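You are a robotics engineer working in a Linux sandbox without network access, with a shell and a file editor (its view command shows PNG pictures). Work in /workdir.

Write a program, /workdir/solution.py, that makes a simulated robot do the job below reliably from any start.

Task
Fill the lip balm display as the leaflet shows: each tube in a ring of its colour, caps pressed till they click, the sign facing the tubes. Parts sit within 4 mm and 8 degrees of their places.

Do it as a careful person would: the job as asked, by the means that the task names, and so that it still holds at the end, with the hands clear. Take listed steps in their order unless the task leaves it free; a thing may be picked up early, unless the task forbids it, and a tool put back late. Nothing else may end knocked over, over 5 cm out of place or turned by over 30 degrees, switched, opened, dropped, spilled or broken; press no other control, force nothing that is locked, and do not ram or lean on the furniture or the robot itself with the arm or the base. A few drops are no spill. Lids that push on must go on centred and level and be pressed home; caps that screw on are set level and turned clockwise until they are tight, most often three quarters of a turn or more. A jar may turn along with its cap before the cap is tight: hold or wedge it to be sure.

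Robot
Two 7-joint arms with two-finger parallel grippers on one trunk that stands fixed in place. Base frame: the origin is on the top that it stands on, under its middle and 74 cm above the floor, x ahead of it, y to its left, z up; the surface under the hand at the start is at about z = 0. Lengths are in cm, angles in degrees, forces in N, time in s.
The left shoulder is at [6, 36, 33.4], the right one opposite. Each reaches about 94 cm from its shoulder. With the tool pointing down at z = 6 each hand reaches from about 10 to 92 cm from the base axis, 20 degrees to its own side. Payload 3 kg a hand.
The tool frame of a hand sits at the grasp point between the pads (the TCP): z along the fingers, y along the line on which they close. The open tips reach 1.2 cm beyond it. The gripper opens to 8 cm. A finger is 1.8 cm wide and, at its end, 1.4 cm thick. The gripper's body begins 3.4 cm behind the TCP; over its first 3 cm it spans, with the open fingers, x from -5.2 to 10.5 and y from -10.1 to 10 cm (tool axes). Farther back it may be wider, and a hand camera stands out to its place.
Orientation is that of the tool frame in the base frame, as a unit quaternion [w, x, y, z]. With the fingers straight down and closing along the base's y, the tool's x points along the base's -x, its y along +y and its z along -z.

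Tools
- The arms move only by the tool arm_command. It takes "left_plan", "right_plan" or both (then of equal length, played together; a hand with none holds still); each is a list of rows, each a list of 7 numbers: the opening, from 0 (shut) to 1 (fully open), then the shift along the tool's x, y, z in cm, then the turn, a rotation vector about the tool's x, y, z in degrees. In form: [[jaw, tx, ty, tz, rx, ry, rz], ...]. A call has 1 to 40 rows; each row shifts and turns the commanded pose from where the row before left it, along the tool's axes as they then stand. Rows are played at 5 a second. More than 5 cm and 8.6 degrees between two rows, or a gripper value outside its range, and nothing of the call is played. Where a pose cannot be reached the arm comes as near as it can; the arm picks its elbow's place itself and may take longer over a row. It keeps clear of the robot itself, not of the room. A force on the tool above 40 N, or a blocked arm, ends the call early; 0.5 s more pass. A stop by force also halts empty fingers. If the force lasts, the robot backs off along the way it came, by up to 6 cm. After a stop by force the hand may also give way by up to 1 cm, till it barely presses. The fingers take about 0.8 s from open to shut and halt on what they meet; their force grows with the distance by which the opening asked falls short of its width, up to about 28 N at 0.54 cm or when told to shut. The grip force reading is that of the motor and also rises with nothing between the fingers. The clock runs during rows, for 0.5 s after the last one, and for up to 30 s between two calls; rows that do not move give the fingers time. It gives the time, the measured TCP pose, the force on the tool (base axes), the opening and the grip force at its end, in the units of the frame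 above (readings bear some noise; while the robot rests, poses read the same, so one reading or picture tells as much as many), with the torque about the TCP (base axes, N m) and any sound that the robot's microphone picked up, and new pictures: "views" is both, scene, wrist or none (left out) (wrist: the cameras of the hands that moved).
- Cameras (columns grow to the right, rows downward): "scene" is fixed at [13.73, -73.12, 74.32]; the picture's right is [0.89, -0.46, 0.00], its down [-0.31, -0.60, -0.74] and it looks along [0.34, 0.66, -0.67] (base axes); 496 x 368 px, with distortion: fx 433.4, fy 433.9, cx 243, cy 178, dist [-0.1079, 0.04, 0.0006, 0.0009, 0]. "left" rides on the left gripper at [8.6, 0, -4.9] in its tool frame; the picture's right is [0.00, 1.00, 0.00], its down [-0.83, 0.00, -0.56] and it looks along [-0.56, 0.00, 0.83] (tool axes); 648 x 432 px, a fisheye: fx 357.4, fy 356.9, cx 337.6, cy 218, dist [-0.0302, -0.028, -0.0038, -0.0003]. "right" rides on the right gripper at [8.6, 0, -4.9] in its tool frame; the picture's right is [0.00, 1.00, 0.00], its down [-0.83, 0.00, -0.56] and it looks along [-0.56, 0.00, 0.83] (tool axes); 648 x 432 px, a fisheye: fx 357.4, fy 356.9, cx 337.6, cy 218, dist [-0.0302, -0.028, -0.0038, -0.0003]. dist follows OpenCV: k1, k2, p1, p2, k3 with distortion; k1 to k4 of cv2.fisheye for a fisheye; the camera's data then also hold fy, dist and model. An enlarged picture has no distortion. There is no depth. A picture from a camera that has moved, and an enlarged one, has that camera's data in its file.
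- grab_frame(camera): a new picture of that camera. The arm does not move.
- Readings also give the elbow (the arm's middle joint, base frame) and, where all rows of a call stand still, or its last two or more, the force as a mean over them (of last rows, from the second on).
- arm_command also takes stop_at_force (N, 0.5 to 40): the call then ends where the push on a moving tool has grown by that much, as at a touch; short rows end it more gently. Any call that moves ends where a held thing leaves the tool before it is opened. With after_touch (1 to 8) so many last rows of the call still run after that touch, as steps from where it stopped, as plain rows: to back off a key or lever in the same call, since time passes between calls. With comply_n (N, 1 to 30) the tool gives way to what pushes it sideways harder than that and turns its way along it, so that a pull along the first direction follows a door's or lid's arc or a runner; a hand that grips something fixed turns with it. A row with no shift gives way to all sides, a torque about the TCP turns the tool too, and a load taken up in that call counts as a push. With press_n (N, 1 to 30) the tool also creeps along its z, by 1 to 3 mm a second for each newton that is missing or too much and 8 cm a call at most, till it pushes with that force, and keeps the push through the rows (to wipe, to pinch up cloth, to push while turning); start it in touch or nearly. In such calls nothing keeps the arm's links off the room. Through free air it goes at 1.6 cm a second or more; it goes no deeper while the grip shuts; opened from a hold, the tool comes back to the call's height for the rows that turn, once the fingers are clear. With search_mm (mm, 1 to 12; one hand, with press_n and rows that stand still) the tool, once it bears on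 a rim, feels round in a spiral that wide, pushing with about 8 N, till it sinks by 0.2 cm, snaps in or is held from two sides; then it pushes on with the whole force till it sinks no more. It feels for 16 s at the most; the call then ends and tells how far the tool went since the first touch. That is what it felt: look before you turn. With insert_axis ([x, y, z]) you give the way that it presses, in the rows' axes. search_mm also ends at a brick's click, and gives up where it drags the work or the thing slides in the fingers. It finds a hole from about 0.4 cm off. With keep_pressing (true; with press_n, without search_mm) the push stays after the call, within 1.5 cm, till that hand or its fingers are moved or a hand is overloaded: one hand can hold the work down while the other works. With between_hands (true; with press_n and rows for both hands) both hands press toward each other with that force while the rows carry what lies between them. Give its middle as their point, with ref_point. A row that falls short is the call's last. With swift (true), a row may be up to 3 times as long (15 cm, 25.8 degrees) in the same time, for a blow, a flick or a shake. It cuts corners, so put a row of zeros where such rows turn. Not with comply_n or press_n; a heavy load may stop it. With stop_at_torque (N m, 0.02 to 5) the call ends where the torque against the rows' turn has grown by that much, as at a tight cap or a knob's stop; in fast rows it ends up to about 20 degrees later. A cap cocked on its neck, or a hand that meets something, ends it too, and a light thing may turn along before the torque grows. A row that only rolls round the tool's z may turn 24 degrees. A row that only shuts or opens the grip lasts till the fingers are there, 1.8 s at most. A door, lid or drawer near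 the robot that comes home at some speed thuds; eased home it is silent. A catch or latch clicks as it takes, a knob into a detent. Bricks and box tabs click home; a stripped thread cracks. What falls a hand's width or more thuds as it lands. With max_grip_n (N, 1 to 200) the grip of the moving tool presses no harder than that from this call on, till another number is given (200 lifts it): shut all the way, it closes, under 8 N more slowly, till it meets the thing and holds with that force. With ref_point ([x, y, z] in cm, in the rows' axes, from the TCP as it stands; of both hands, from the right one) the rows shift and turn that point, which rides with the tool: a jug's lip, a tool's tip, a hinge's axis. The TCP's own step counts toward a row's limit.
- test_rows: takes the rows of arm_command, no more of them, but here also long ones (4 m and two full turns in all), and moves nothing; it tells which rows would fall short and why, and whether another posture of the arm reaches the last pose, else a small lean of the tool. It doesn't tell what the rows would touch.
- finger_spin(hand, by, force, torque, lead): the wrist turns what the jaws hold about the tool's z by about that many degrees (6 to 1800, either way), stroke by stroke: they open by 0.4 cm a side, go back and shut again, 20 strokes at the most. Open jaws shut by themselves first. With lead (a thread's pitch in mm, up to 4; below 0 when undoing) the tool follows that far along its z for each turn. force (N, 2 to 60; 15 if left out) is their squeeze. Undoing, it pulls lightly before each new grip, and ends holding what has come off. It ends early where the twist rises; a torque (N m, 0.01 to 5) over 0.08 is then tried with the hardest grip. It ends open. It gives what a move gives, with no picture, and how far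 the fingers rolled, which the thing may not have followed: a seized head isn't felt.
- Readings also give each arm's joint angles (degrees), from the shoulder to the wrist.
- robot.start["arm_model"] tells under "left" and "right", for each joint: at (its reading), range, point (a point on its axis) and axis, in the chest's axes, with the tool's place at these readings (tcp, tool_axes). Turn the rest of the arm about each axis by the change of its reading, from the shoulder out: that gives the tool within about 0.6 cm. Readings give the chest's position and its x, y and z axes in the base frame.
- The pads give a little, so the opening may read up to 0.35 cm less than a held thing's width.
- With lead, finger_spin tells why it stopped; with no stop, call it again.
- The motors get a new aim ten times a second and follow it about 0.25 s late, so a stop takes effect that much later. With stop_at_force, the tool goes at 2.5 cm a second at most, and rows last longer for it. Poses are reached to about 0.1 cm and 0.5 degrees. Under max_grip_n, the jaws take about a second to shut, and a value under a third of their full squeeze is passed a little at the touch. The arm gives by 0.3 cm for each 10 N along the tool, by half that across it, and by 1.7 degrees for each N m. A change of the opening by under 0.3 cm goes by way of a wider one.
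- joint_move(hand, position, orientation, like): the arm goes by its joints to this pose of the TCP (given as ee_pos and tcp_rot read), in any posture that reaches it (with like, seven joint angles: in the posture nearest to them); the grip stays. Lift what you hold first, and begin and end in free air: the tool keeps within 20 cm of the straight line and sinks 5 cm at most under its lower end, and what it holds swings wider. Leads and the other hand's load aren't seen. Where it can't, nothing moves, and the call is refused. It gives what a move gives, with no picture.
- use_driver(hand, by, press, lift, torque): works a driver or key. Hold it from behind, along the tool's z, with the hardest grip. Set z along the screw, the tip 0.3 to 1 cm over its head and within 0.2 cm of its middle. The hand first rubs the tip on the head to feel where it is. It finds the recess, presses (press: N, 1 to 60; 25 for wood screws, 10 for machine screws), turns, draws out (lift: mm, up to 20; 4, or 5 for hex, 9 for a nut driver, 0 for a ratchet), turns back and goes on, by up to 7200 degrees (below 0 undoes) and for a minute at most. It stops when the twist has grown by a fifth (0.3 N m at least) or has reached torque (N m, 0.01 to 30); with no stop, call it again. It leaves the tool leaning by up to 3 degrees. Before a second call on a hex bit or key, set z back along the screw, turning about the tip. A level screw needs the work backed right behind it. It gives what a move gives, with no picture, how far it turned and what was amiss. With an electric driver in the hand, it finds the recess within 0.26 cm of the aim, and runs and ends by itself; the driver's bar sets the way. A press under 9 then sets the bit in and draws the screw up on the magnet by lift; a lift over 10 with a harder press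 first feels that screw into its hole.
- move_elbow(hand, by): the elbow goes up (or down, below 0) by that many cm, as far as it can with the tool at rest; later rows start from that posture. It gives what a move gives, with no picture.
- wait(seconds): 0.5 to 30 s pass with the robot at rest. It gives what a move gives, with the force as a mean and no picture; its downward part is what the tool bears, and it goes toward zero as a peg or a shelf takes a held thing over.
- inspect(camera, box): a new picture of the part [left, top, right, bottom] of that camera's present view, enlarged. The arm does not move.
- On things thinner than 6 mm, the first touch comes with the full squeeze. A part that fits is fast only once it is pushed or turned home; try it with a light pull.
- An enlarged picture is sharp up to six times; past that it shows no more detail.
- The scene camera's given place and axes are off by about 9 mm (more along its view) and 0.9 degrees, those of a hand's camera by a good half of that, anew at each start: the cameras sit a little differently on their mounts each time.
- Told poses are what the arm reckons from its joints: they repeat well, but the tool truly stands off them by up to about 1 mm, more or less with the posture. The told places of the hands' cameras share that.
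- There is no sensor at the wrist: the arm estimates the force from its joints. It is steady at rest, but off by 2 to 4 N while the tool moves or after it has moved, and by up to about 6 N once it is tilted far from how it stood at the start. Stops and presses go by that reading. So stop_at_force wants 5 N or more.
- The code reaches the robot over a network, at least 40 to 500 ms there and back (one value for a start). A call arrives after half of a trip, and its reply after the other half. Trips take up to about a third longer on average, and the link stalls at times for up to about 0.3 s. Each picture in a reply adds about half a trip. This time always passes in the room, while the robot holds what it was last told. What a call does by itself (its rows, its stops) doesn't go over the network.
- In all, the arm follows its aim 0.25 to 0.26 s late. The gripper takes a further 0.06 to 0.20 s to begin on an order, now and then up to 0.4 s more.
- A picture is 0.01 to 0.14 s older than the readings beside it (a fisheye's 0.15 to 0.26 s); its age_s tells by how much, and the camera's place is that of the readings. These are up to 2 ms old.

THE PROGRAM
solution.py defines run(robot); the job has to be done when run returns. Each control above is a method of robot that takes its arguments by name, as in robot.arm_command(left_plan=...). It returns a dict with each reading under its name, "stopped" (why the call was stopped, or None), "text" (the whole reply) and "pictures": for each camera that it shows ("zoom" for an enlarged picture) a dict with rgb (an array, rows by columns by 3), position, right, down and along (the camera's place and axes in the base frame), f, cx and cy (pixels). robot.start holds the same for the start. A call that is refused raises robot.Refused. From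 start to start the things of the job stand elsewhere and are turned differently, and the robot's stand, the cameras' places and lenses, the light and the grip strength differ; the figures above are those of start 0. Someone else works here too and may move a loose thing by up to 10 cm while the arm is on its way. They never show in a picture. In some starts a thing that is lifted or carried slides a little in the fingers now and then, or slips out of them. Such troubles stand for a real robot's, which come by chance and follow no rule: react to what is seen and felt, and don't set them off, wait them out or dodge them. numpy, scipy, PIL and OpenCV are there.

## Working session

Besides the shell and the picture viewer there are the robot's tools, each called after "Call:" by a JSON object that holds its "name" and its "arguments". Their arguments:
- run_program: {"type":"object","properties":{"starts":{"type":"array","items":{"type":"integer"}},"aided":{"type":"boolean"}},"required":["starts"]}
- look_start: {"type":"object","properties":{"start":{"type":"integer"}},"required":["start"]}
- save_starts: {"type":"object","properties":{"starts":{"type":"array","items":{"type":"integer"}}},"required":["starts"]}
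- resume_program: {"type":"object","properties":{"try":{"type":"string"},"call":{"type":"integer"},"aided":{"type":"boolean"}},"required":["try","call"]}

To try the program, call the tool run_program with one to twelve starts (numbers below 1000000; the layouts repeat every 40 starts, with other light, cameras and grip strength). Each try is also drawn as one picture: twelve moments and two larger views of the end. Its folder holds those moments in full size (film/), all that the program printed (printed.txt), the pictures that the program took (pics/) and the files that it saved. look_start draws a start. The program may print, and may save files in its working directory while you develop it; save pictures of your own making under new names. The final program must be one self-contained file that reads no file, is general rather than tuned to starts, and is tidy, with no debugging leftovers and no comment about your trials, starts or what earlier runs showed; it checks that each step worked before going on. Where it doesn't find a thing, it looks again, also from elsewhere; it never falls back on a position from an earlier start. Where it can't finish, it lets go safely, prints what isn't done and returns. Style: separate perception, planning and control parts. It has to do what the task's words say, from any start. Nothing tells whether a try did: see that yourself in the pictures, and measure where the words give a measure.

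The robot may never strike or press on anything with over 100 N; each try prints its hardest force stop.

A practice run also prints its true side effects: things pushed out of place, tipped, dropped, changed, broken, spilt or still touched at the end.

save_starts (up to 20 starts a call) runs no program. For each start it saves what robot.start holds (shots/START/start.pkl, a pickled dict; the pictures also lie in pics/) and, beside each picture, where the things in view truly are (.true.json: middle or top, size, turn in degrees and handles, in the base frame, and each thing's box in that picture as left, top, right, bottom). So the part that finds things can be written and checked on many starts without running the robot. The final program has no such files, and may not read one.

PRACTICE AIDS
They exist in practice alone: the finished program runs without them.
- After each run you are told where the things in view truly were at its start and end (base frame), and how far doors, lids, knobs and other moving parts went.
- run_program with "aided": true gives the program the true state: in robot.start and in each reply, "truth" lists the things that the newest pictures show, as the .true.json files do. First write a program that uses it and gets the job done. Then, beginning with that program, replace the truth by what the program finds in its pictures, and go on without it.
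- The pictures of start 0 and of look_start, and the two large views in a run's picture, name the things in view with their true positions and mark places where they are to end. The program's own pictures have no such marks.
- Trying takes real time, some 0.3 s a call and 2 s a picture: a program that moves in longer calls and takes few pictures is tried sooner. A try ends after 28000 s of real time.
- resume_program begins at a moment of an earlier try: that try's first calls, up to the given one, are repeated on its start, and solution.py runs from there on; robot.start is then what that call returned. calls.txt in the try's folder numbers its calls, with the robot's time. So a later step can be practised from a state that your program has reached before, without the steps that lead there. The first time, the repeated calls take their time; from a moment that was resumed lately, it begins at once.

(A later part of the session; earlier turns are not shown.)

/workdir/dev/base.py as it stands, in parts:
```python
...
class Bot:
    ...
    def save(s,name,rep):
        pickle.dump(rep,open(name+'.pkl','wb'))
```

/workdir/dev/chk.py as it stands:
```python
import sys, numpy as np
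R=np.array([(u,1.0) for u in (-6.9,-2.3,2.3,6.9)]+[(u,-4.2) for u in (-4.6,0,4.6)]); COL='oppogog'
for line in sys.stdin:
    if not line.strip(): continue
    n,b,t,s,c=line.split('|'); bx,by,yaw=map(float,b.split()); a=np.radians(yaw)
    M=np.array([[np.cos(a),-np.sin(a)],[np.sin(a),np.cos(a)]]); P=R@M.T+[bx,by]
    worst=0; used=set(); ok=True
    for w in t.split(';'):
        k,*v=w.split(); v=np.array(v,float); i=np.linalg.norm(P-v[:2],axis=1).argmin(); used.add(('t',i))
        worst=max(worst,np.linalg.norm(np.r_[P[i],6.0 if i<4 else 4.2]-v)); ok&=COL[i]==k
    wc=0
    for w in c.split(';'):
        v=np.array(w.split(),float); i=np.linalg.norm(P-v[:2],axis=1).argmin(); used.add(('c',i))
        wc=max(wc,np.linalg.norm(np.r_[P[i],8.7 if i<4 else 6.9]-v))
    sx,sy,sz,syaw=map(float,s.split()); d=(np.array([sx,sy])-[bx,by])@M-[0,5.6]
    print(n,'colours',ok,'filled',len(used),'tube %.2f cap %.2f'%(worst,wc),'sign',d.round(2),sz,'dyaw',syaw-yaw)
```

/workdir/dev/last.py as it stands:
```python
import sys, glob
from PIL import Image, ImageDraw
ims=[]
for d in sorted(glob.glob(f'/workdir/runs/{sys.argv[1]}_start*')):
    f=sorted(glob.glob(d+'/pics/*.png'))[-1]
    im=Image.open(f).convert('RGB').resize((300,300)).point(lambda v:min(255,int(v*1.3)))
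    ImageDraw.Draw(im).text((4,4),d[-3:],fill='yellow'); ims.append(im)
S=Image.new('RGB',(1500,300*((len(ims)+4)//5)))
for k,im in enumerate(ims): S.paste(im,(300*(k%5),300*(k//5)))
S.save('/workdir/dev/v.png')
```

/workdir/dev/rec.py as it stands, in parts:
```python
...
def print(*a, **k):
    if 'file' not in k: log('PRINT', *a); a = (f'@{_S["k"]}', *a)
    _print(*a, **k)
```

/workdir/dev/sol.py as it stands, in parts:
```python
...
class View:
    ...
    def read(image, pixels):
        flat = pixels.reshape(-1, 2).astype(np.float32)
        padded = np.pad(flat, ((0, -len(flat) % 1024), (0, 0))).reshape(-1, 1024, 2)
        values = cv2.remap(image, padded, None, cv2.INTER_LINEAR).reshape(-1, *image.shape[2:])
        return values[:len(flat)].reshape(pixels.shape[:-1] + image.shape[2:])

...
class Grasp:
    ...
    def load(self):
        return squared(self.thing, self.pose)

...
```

```bash
cd /workdir/dev; export OMP_NUM_THREADS=1; python chk.py <<'E'
329|18.6 3.0 -119|o 14.9 5.1 4.2;p 20.6 4.5 6.0;p 18.3 0.6 6.0;o 16.1 -3.5 6.0;g 17.2 9.2 4.2;o 22.8 8.5 6.0;g 12.7 1.1 4.2|23.4 0.5 9.0 -119|14.9 5.1 6.9;20.6 4.5 8.7;16.1 -3.5 8.7;18.3 0.6 8.7;12.7 1.1 6.9;17.2 9.2 6.9;22.8 8.5 8.7
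331|23.0 10.0 -68|o 26.4 3.9 6.0;p 23.0 12.5 6.0;p 24.8 8.2 6.0;o 19.0 8.5 4.2;g 17.4 12.7 4.2;o 21.3 16.8 6.0;g 20.7 4.2 4.2|27.9 11.9 9.0 -68|19.0 8.5 6.9;17.4 12.7 6.9;26.4 3.9 8.7;23.0 12.5 8.7;24.8 8.2 8.7;20.7 4.2 6.9;21.3 16.8 8.7
332|30.5 -5.5 -90|o 26.3 -5.5 4.2;p 31.5 -7.8 6.0;p 31.5 -3.2 6.0;o 31.6 1.4 6.0;g 26.3 -0.9 4.2;o 31.5 -12.4 6.0;g 26.3 -10.1 4.2|36.1 -5.5 9.0 -90|31.5 -12.4 8.7;26.3 -10.1 6.9;31.5 -3.2 8.7;31.6 1.4 8.7;26.3 -0.9 6.9;26.3 -5.5 6.9;31.5 -7.8 8.7
333|28.8 -4.4 -1|o 28.7 -8.5 4.2;p 31.1 -3.4 6.0;p 26.5 -3.4 6.0;o 35.7 -3.5 6.0;g 24.1 -8.5 4.2;o 21.9 -3.3 6.0;g 33.3 -8.6 4.2|29.0 1.0 9.0 -1|26.5 -3.4 8.7;35.7 -3.5 8.7;24.1 -8.5 6.9;31.1 -3.4 8.7;33.3 -8.6 6.9;28.7 -8.5 6.9;21.9 -3.3 8.7
334|20.3 4.1 72|o 21.5 10.9 6.0;p 20.1 6.6 6.0;p 18.7 2.2 6.0;o 17.2 -2.2 6.0;g 25.7 7.2 4.2;o 24.3 2.8 4.2;g 22.8 -1.6 4.2|15.1 5.7 9.0 72|20.1 6.6 8.7;21.5 10.9 8.7;18.7 2.2 8.7;24.3 2.8 6.9;25.7 7.2 6.9;17.2 -2.2 8.7;22.8 -1.6 6.9
335|25.7 -3.2 -174|o 25.3 1.0 4.2;p 28.1 -4.0 6.0;p 23.5 -4.4 6.0;o 32.7 -3.6 6.0;g 29.8 1.4 4.2;o 19.0 -4.9 6.0;g 20.7 0.5 4.2|26.2 -9.0 9.0 -174|28.1 -4.0 8.7;23.5 -4.4 8.7;29.8 1.4 6.9;25.3 1.0 6.9;19.0 -4.9 8.7;32.7 -3.6 8.7;20.7 0.5 6.9
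336|37.5 3.9 147|o 42.8 -0.7 6.0;p 39.0 1.8 6.0;p 35.1 4.4 6.0;o 31.2 6.8 6.0;g 43.7 5.0 4.2;o 39.8 7.4 4.2;g 35.9 10.0 4.2|34.6 -0.6 9.0 147|35.9 10.0 6.9;39.8 7.4 6.9;35.1 4.4 8.7;31.2 6.8 8.7;43.7 5.0 6.9;42.8 -0.7 8.7;39.0 1.8 8.7
337|30.5 -5.6 -89|o 26.3 -5.6 4.2;p 31.5 -3.2 6.0;p 31.6 -7.8 6.0;o 31.6 -12.4 6.0;g 26.4 -10.2 4.2;o 31.4 1.4 6.0;g 26.3 -1.0 4.2|35.9 -5.4 9.0 -89|31.5 -3.2 8.7;31.4 1.4 8.7;26.4 -10.2 6.9;26.3 -5.6 6.9;31.6 -7.8 8.7;26.3 -1.0 6.9;31.6 -12.4 8.7
338|35.5 -0.5 -90|o 36.5 -7.3 6.0;p 36.5 -2.8 6.0;p 36.5 1.8 6.0;o 36.5 6.4 6.0;g 31.3 4.1 4.2;o 31.3 -0.5 4.2;g 31.3 -5.1 4.2|41.1 -0.4 9.0 -90|36.5 6.4 8.7;36.5 -2.8 8.7;31.3 -5.1 6.9;36.5 1.8 8.7;31.3 -0.5 6.9;36.5 -7.3 8.7;31.3 4.1 6.9
E
python last.py 033; python - <<'E'
L=[l.split() for l in open('/workdir/runs/033_start330/calls.txt')]
t0=0; out=''
for l in L[:520]:
    t=float(l[1]); c={'arm_command':'','inspect':'I','grab_frame':'G','test_rows':'T'}.get(l[3],l[3])
    if c=='T' : out+='\n'+l[0]+':'
    out+=f' {c}{t-t0:.1f}' if not c else ' '+c
    t0=t
print(out)
E
```

```text
329 colours True filled 14 tube 0.15 cap 0.15 sign [-0.14 -0.19] 9.0 dyaw 0.0
331 colours True filled 14 tube 0.14 cap 0.14 sign [ 0.07 -0.35] 9.0 dyaw 0.0
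332 colours True filled 14 tube 0.10 cap 0.10 sign [0. 0.] 9.0 dyaw 0.0
333 colours True filled 14 tube 0.10 cap 0.10 sign [ 0.11 -0.2 ] 9.0 dyaw 0.0
334 colours True filled 14 tube 0.08 cap 0.08 sign [-0.09 -0.16] 9.0 dyaw 0.0
335 colours True filled 14 tube 0.13 cap 0.13 sign [0.11 0.22] 9.0 dyaw 0.0
336 colours True filled 14 tube 0.12 cap 0.12 sign [-0.02 -0.25] 9.0 dyaw 0.0
337 colours True filled 14 tube 0.11 cap 0.11 sign [-0.11 -0.2 ] 9.0 dyaw 0.0
338 colours True filled 14 tube 0.10 cap 0.10 sign [-0.1  0. ] 9.0 dyaw 0.0
 2.0 5.4 1.6 3.8 G 4.0 G 2.7 G 3.5 G 2.6 G 4.0 G 5.5 5.3 G 4.1 G 2.6 G 3.4 G 2.7 G 4.0 G
29: T 3.4 I
32: T 5.7 I
35: T 8.1 I
38: T 6.0 I 3.9 5.4
43: T 5.3 I
46: T 6.1 I
49: T 3.7 I
52: T 6.1 I 14.7 4.8 1.8
58: T 5.7 3.0 G 2.9 I 2.0 3.0 1.7 2.2
68: T 1.7 3.0 G I 3.2 I 2.4 1.6 3.4 1.7 2.3 I
81: T 1.6 2.8 2.0 G 3.6 I 2.1 3.0 1.8 2.2
92: T 1.7 2.6 G I 3.2 I 2.4 1.7 3.4 2.3 2.3 I 2.5 3.0 5.8 1.8
109: T 9.0 3.4 G 2.9 I 2.1 3.1 1.7 2.2
119: T 1.7 4.2 G I 3.3 I 2.2 1.6 3.4 1.7 2.2 I 3.3 5.0
134: T 5.9 G 3.3 I 2.0 3.0 1.6 2.2
143: T 1.9 2.9 G I 3.3 I 2.4 1.6 3.5 2.1 2.2 I
156: T 1.9 2.6 2.6 G 3.0 2.1 I 1.9 2.4 1.6 2.2
168: T 1.8 3.4 G I 3.2 I 2.2 1.7 2.7 2.2 1.7 1.6 2.2 I
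183: T 1.8 2.8 2.6 G 3.0 I 2.0 2.4 1.8 2.2
194: T 2.0 2.7 G I 3.0 I 2.1 1.7 2.8 2.3 1.5 1.8 2.3 I
209: T 4.3 2.0 G 3.1 2.0 I 1.9 2.3 1.8 2.3
220: T 2.0 4.2 G I 3.2 I 2.3 1.6 2.8 2.2 1.7 1.8 2.2 I 5.5 5.8
237: T 3.1 1.5 G 3.2 I 1.9 2.4 1.8 2.2
247: T 2.2 4.2 1.7 G I 3.1 I 2.1 1.6 2.6 2.2 1.7 1.6 2.2 I
263: T 4.2 G 3.5 I 2.1 3.0 1.9 2.3
272: T 1.6 3.2 G I 3.2 I 2.2 1.6 3.4 1.8 2.4 I 2.2 2.9 joint_move
288: T 4.0 G 3.2 I 2.0 3.0 1.9 2.2
297: T 1.9 3.4 G I 3.0 I 2.5 1.6 3.2 1.5 2.2 I
310: T 1.6 3.7 G 3.3 I 2.0 3.2 2.1 2.3
320: T 1.7 3.7 G I 3.0 I 2.2 1.6 3.3 1.9 2.2 I 4.0 5.0
335: T
336: T
337: T
338: T
339: T 3.3 2.0 G 3.4 I 2.0 2.3 1.7 2.1
349: T 2.2 6.2 1.7 G I 3.0 I 2.3 1.7 2.8 2.2 1.6 1.6 2.2 I 4.2 5.2
367: T
368: T
369: T
370: T
371: T
372: T 6.8 1.5 I
376: T 3.1 I 7.9 2.8 I 2.0 2.9 1.6 2.4
386: T 1.9 2.6 G I 3.1 I 2.2 1.6 2.8 2.2 1.7 1.6 2.3 I
401: T
402: T 1.8 6.8 2.0 I
407: T 1.6 3.0 1.9 I 2.8 3.3 3.1 I 2.0 2.7 1.9 2.1 2.2 1.9 4.3 joint_move 3.4 G 4.1 G 2.7 G 3.4 G 2.7 G 4.1 G 5.4 5.3 G 4.1 G 2.6 G 3.6 G 2.7 G 4.1 G
449: T 4.9 I
452: T 6.1 I 2.3 joint_move
457: T 4.2 I 11.1 6.2 1.7 joint_move
464: T 3.8 G
467: T 3.0 G
470: T 2.6 G
473: T 2.1 5.4 2.6 I 2.7 joint_move
480: T 5.3 I
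483: T 8.1 I
486: T 6.1 I
489: T 5.1 I
492: T 3.6 I 11.7 4.8 G 4.1 G 2.8 G 3.5 G 2.9 G 4.1 G 5.4 5.2 G 4.0 G 2.7 G 3.5 G 2.7 G 4.0 G
```

View /workdir/dev/v.png

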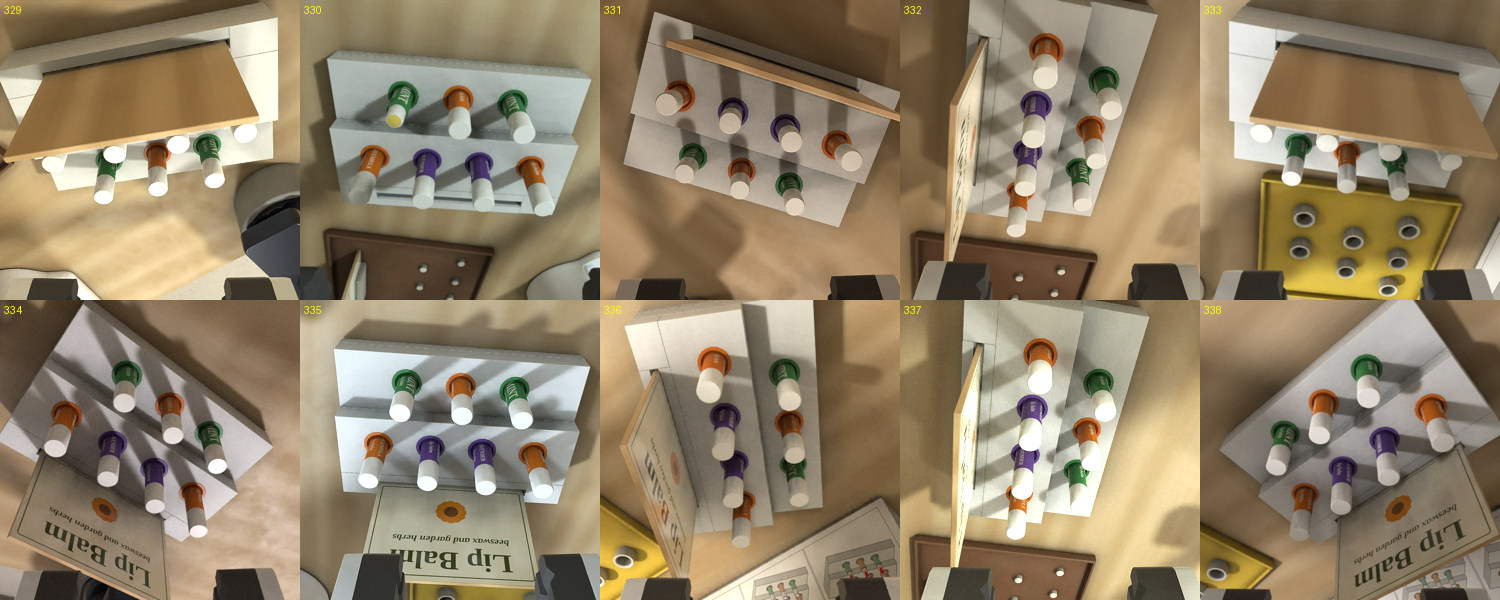

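View /workdir/runs/033_start330/film.png

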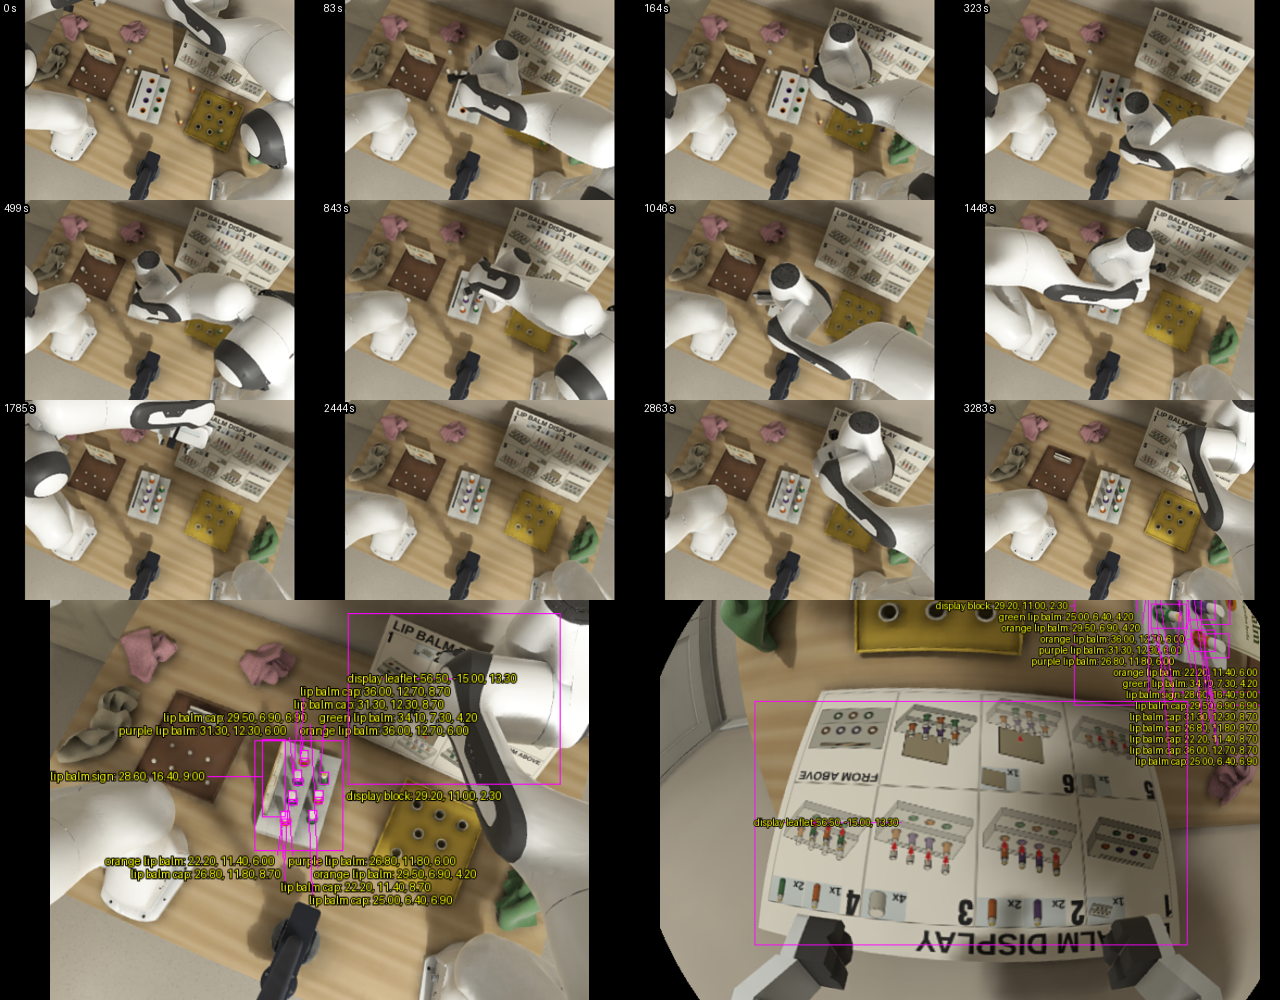

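```bash
cd /workdir/dev; python - <<'E'
from PIL import Image, ImageDraw
import glob, json, os, numpy as np
fs=sorted(glob.glob('/workdir/runs/033_start330/pics/*.png'),key=lambda f:int(os.path.basename(f).split('_')[0]))
L=[l.split() for l in open('/workdir/runs/033_start330/calls.txt')]
pc=[l for l in L if l[3] in('inspect','grab_frame')]
fs=fs[3:]; print(len(fs),len(pc))
sel=[(f,l) for f,l in zip(fs,pc) if 372<=int(l[0])<=450]
sel=sel[:3]+sel[7:]
S=Image.new('RGB',(1600,900))
for k,(f,l) in enumerate(sel[:12]):
    j=json.load(open(f[:-4]+'.json')); print(l[:2],os.path.basename(f),np.round(j['position'],1),np.round(j['along'],2))
    im=Image.open(f).convert('RGB').resize((400,300)); ImageDraw.Draw(im).text((4,4),l[0]+' '+os.path.basename(f),fill='yellow'); S.paste(im,(400*(k%4),300*(k//4)))
S.save('v2.png')
E
grep -n -E "^(4(0[0-9]|1[0-9]|2[0-5])) " ../runs/033_start330/calls.txt | cut -d: -f2 | tr '\n' ';'
```

```text
439 439
['375', '785.0'] 423_zoom.png [21.4  5.4 15.2] [-0.14  0.8  -0.59]
['378', '789.3'] 426_zoom.png [30.7 19.9 20.9] [-0.53  0.2  -0.82]
['381', '800.5'] 430_zoom.png [15.9 26.3 12.8] [ 0.06 -0.05 -1.  ]
['406', '854.8'] 456_zoom.png [36.  29.4 15.1] [-0.76  0.28 -0.59]
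['411', '862.7'] 461_zoom.png [27.5 19.3 15. ] [-0.4   0.7  -0.58]
['415', '872.4'] 465_zoom.png [30.6 36.1  3.5] [-0.93 -0.   -0.36]
['425', '896.0'] 476_right.png [53.  -6.9 38. ] [-0.    0.07 -1.  ]
['427', '900.5'] 478_right.png [37.9 -7.  38. ] [ 0.07 -0.   -1.  ]
['429', '903.7'] 480_right.png [24.  -7.1 38. ] [ 0.07  0.01 -1.  ]
['431', '907.6'] 482_right.png [ 23.9 -35.   37.9] [ 0.07 -0.   -1.  ]
['433', '910.9'] 484_right.png [ 38.  -35.1  38. ] [ 0.07  0.   -1.  ]
['435', '915.5'] 486_right.png [ 52.9 -34.9  37.9] [ 0.    0.07 -1.  ]
400 834.4 s inspect;401 843.0 s test_rows;402 843.7 s test_rows;403 845.5 s arm_command;404 852.3 s arm_command;405 854.3 s arm_command;406 854.8 s inspect;407 855.7 s test_rows;408 857.3 s arm_command;409 860.3 s arm_command;410 862.2 s arm_command;411 862.7 s inspect;412 865.5 s arm_command;413 868.8 s arm_command;414 871.9 s arm_command;415 872.4 s inspect;416 874.4 s arm_command;417 877.1 s arm_command;418 879.0 s arm_command;419 881.1 s arm_command;420 883.3 s arm_command;421 885.2 s arm_command;422 889.5 s arm_command;423 892.1 s joint_move;424 895.5 s arm_command;425 896.0 s grab_frame;
```

View /workdir/dev/v2.png

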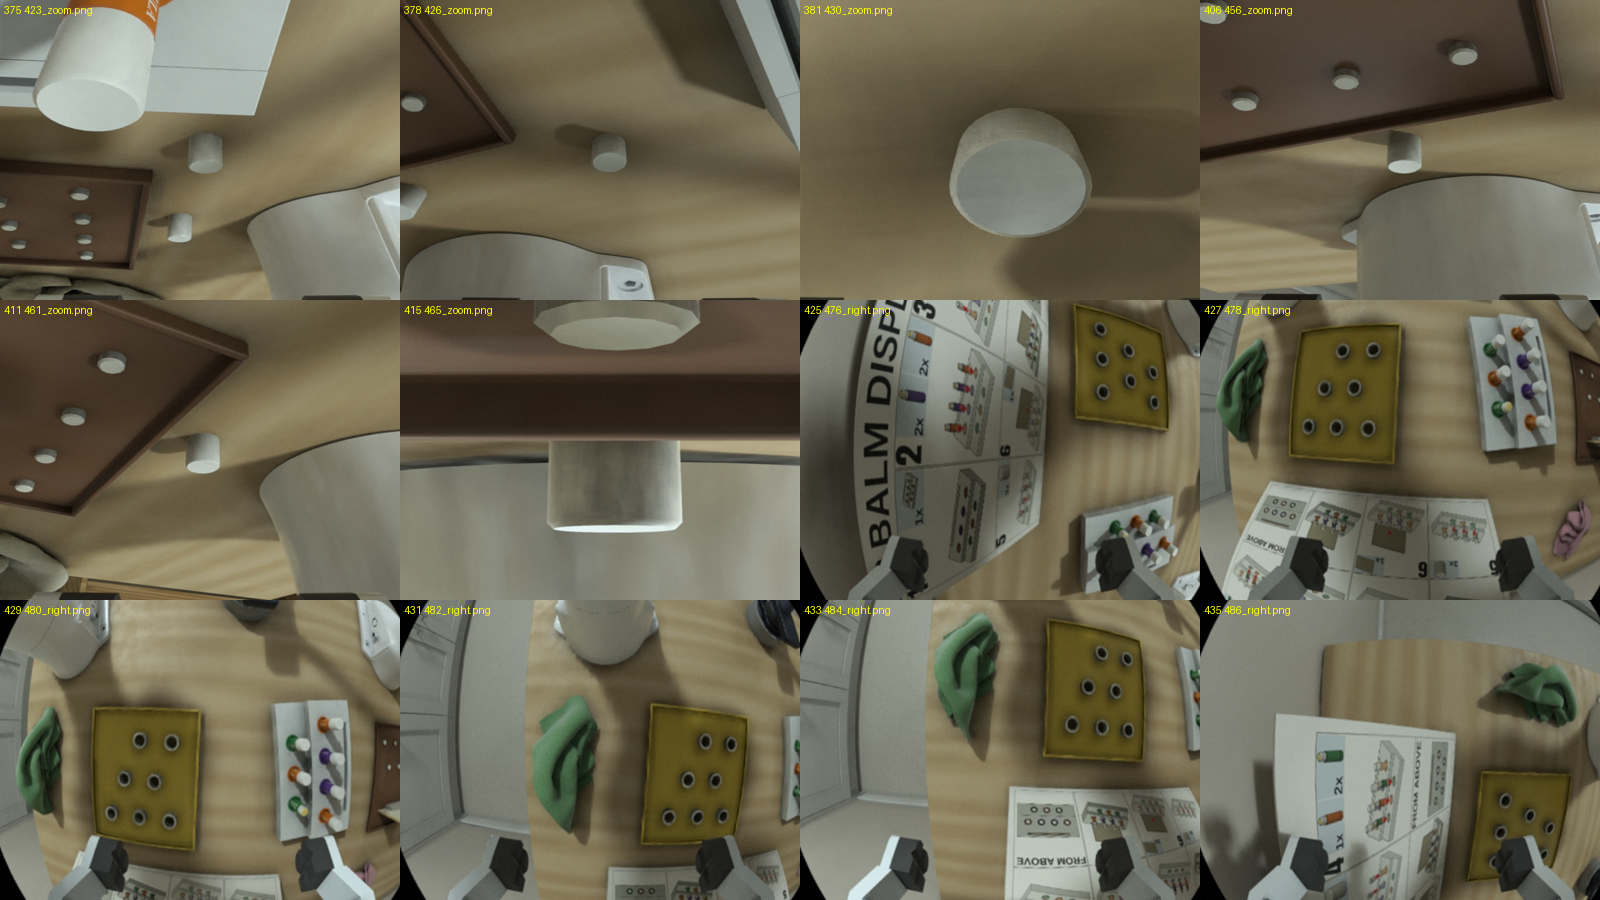

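```bash
cd /workdir/dev; cmp ../solution.py bak/solution_032.py && cat > ../solution.py <<'E'
import numpy as np
from scipy.spatial.transform import Rotation
def show(tag, r):
    extra = [l for l in r['text'].split('\n') if not l.startswith(('left_', 'right_', 't:', 'chest'))]
    print(tag, r.get('t'), r.get('right_ee_pos'), r.get('right_ft_force'), r.get('right_finger_gap'), r.get('right_grip_force'), r.get('stopped'), extra[:3])
def caps(robot, cam):
    r = robot.grab_frame(camera=cam)
    print('  ', cam, [(t['centre'], t.get('tilt')) for t in r.get('truth') or [] if 'cap' in t['name'] and t['centre'][2] < 6.5])
def run(robot):
    s = robot.start; show('start', s)
    w, x, y, z = s['right_tcp_rot']; R = Rotation.from_quat([x, y, z, w]).as_matrix(); print(R.round(2))
    r = robot.arm_command(right_plan=[[0, 0, 0, 0, 0, 0, 0]] * 2, views='none'); show('shut', r)
    caps(robot, 'right')
    d = (np.array([2.8, 0, 3.5]) @ R / 5).tolist()
    r = robot.arm_command(right_plan=[[0, *d, 0, 0, 0]] * 5 + [[0] * 7] * 2, views='none'); show('lift', r)
    for k in range(6):
        caps(robot, 'right' if k == 0 else 'scene')
E
```

```text
(no output)
```

Call:
{"name": "resume_program", "arguments": {"try": "033_start330", "call": 417, "aided": true}}

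```text
start 330: the program ran to its end; ended at 887 s after 9 calls; force stops 0; side effects: none; picture: runs/034_start330/film.png
truly, at the start (base frame, cm): display block middle [29.2, 11.0, 2.3], turned 5.0 degrees; orange lip balm middle [23.6, -5.4, 3.0], turned -102.0 degrees; purple lip balm middle [30.9, -32.3, 3.0], turned 97.0 degrees; purple lip balm middle [44.4, 9.2, 3.0], turned 158.0 degrees; orange lip balm middle [39.6, -5.3, 3.0], turned -146.0 degrees; green lip balm middle [26.2, -22.4, 3.5], turned -62.0 degrees; orange lip balm middle [39.6, -24.5, 3.5], turned 0.0 degrees; green lip balm middle [21.9, -25.5, 3.5], turned 75.0 degrees; lip balm sign middle [38.5, 38.5, 6.5], turned -90.0 degrees; lip balm cap middle [18.3, 24.6, 1.1], turned 83.0 degrees; lip balm cap middle [38.1, 21.6, 1.1], turned 5.0 degrees; lip balm cap middle [18.0, 36.2, 1.1], turned 80.0 degrees; lip balm cap middle [37.3, 25.1, 1.1], turned -92.0 degrees; lip balm cap middle [46.4, 28.3, 1.1], turned -51.0 degrees; lip balm cap middle [22.4, 54.8, 1.1], turned -41.0 degrees; lip balm cap middle [30.3, 45.0, 1.6], turned 146.0 degrees
truly, at the end (base frame, cm): display block middle [29.2, 11.0, 2.3], turned 5.0 degrees; purple lip balm middle [31.3, 12.3, 6.0], turned 153.0 degrees; purple lip balm middle [26.8, 11.8, 6.0], turned -166.0 degrees; orange lip balm middle [22.2, 11.4, 6.0], turned -120.0 degrees; orange lip balm middle [29.5, 6.9, 4.2], turned 55.0 degrees; lip balm sign middle [38.5, 38.5, 6.5], turned -90.0 degrees; lip balm cap middle [29.5, 6.9, 6.9], turned 78.0 degrees; lip balm cap middle [31.3, 12.3, 8.7], turned -100.0 degrees; lip balm cap middle [26.8, 11.8, 8.7], turned -66.0 degrees; lip balm cap middle [22.2, 11.4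, 8.7], turned -95.0 degrees; lip balm cap middle [25.0, 6.4, 6.9], turned -38.0 degrees; brown parts tray middle [31.5, 38.5, 1.7], turned -90.0 degrees; cream muslin middle [27.9, 60.4, 1.6], its own corners [[38.9, 56.9, 0.1], [28.9, 58.8, 0.1], [20.2, 68.7, 0.1], [30.0, 55.2, 4.3]], 24% lying open; pink sock middle [56.5, 30.8, 1.6], its own corners (two of the hem, then the upper outer ends) [[63.4, 29.8, 1.0], [52.7, 28.8, 4.9], [60.8, 30.7, 0.2], [60.9, 25.2, 0.9]], the middle of its top edge [56.1, 35.2, 0.1], 40% lying open; pink sock middle [49.7, 60.1, 1.1], its own corners (two of the hem, then the upper outer ends) [[41.9, 56.3, 0.3], [52.3, 59.8, 1.9], [51.6, 58.4, 0.2], [50.0, 60.3, 0.1]], the middle of its top edge [49.9, 68.2, 0.5], 45% lying open; door lever middle [72.2, 81.1, 28.1], turned to -0.0 degrees (shut 0.0, open 40.0)
truly, parts that move: door lever turns from 0 (shut) to 40 (open) degrees: -0 at the start, -0 to -0 on the way, -0 at the end
start 877.1 [18.88, 36.16, 2.53] [1.4, -0.9, 0.3] 3.24 0.0 None ["right joints allow a turn about the tool's z of: [40.0, -40.0]"]
[[ 0.82 -0.   -0.57]
 [-0.   -1.   -0.  ]
 [-0.57  0.   -0.82]]
shut 879.0 [18.87, 36.17, 2.54] [0.9, -0.6, 0.8] 1.51 41.2 None ["right joints allow a turn about the tool's z of: [40.0, -40.0]"]
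   right [([18.0, 36.2, 1.1], 1)]
lift 881.8 [20.9, 36.18, 5.04] [1.2, -0.5, 0.7] 0.0 32.3 stopped in row 5 (right hand): the held thing left the tool; the commanded pose is now the measured one ["right joints allow a turn about the tool's z of: [50.0, -60.0]", 'stopped in row 5 (right hand): the held thing left the tool; the commanded pose is now the measured one']
   right [([0.5, 39.6, 0.8], 90)]
   scene []
   scene []
   scene []
   scene []
   scene []
```

```bash
cd /workdir/dev; cp ../solution.py probe1.py; cp bak/solution_032.py ../solution.py
```

```text
(no output)
```

```bash
cd /workdir; for r in 031_start345 032_start319 033_start338; do cmp solution.py runs/$r/solution.py && echo "same as $r"; done; python -c "import ast;ast.parse(open('solution.py').read());print('parses')"; grep -n -E "open\(|pickle|truth" solution.py; grep -l slipped runs/03[123]_start*/printed.txt
```

```text
same as 031_start345
same as 032_start319
same as 033_start338
parses
runs/031_start316/printed.txt
runs/033_start329/printed.txt
runs/033_start330/printed.txt
runs/033_start332/printed.txt
runs/033_start335/printed.txt
runs/033_start336/printed.txt
```

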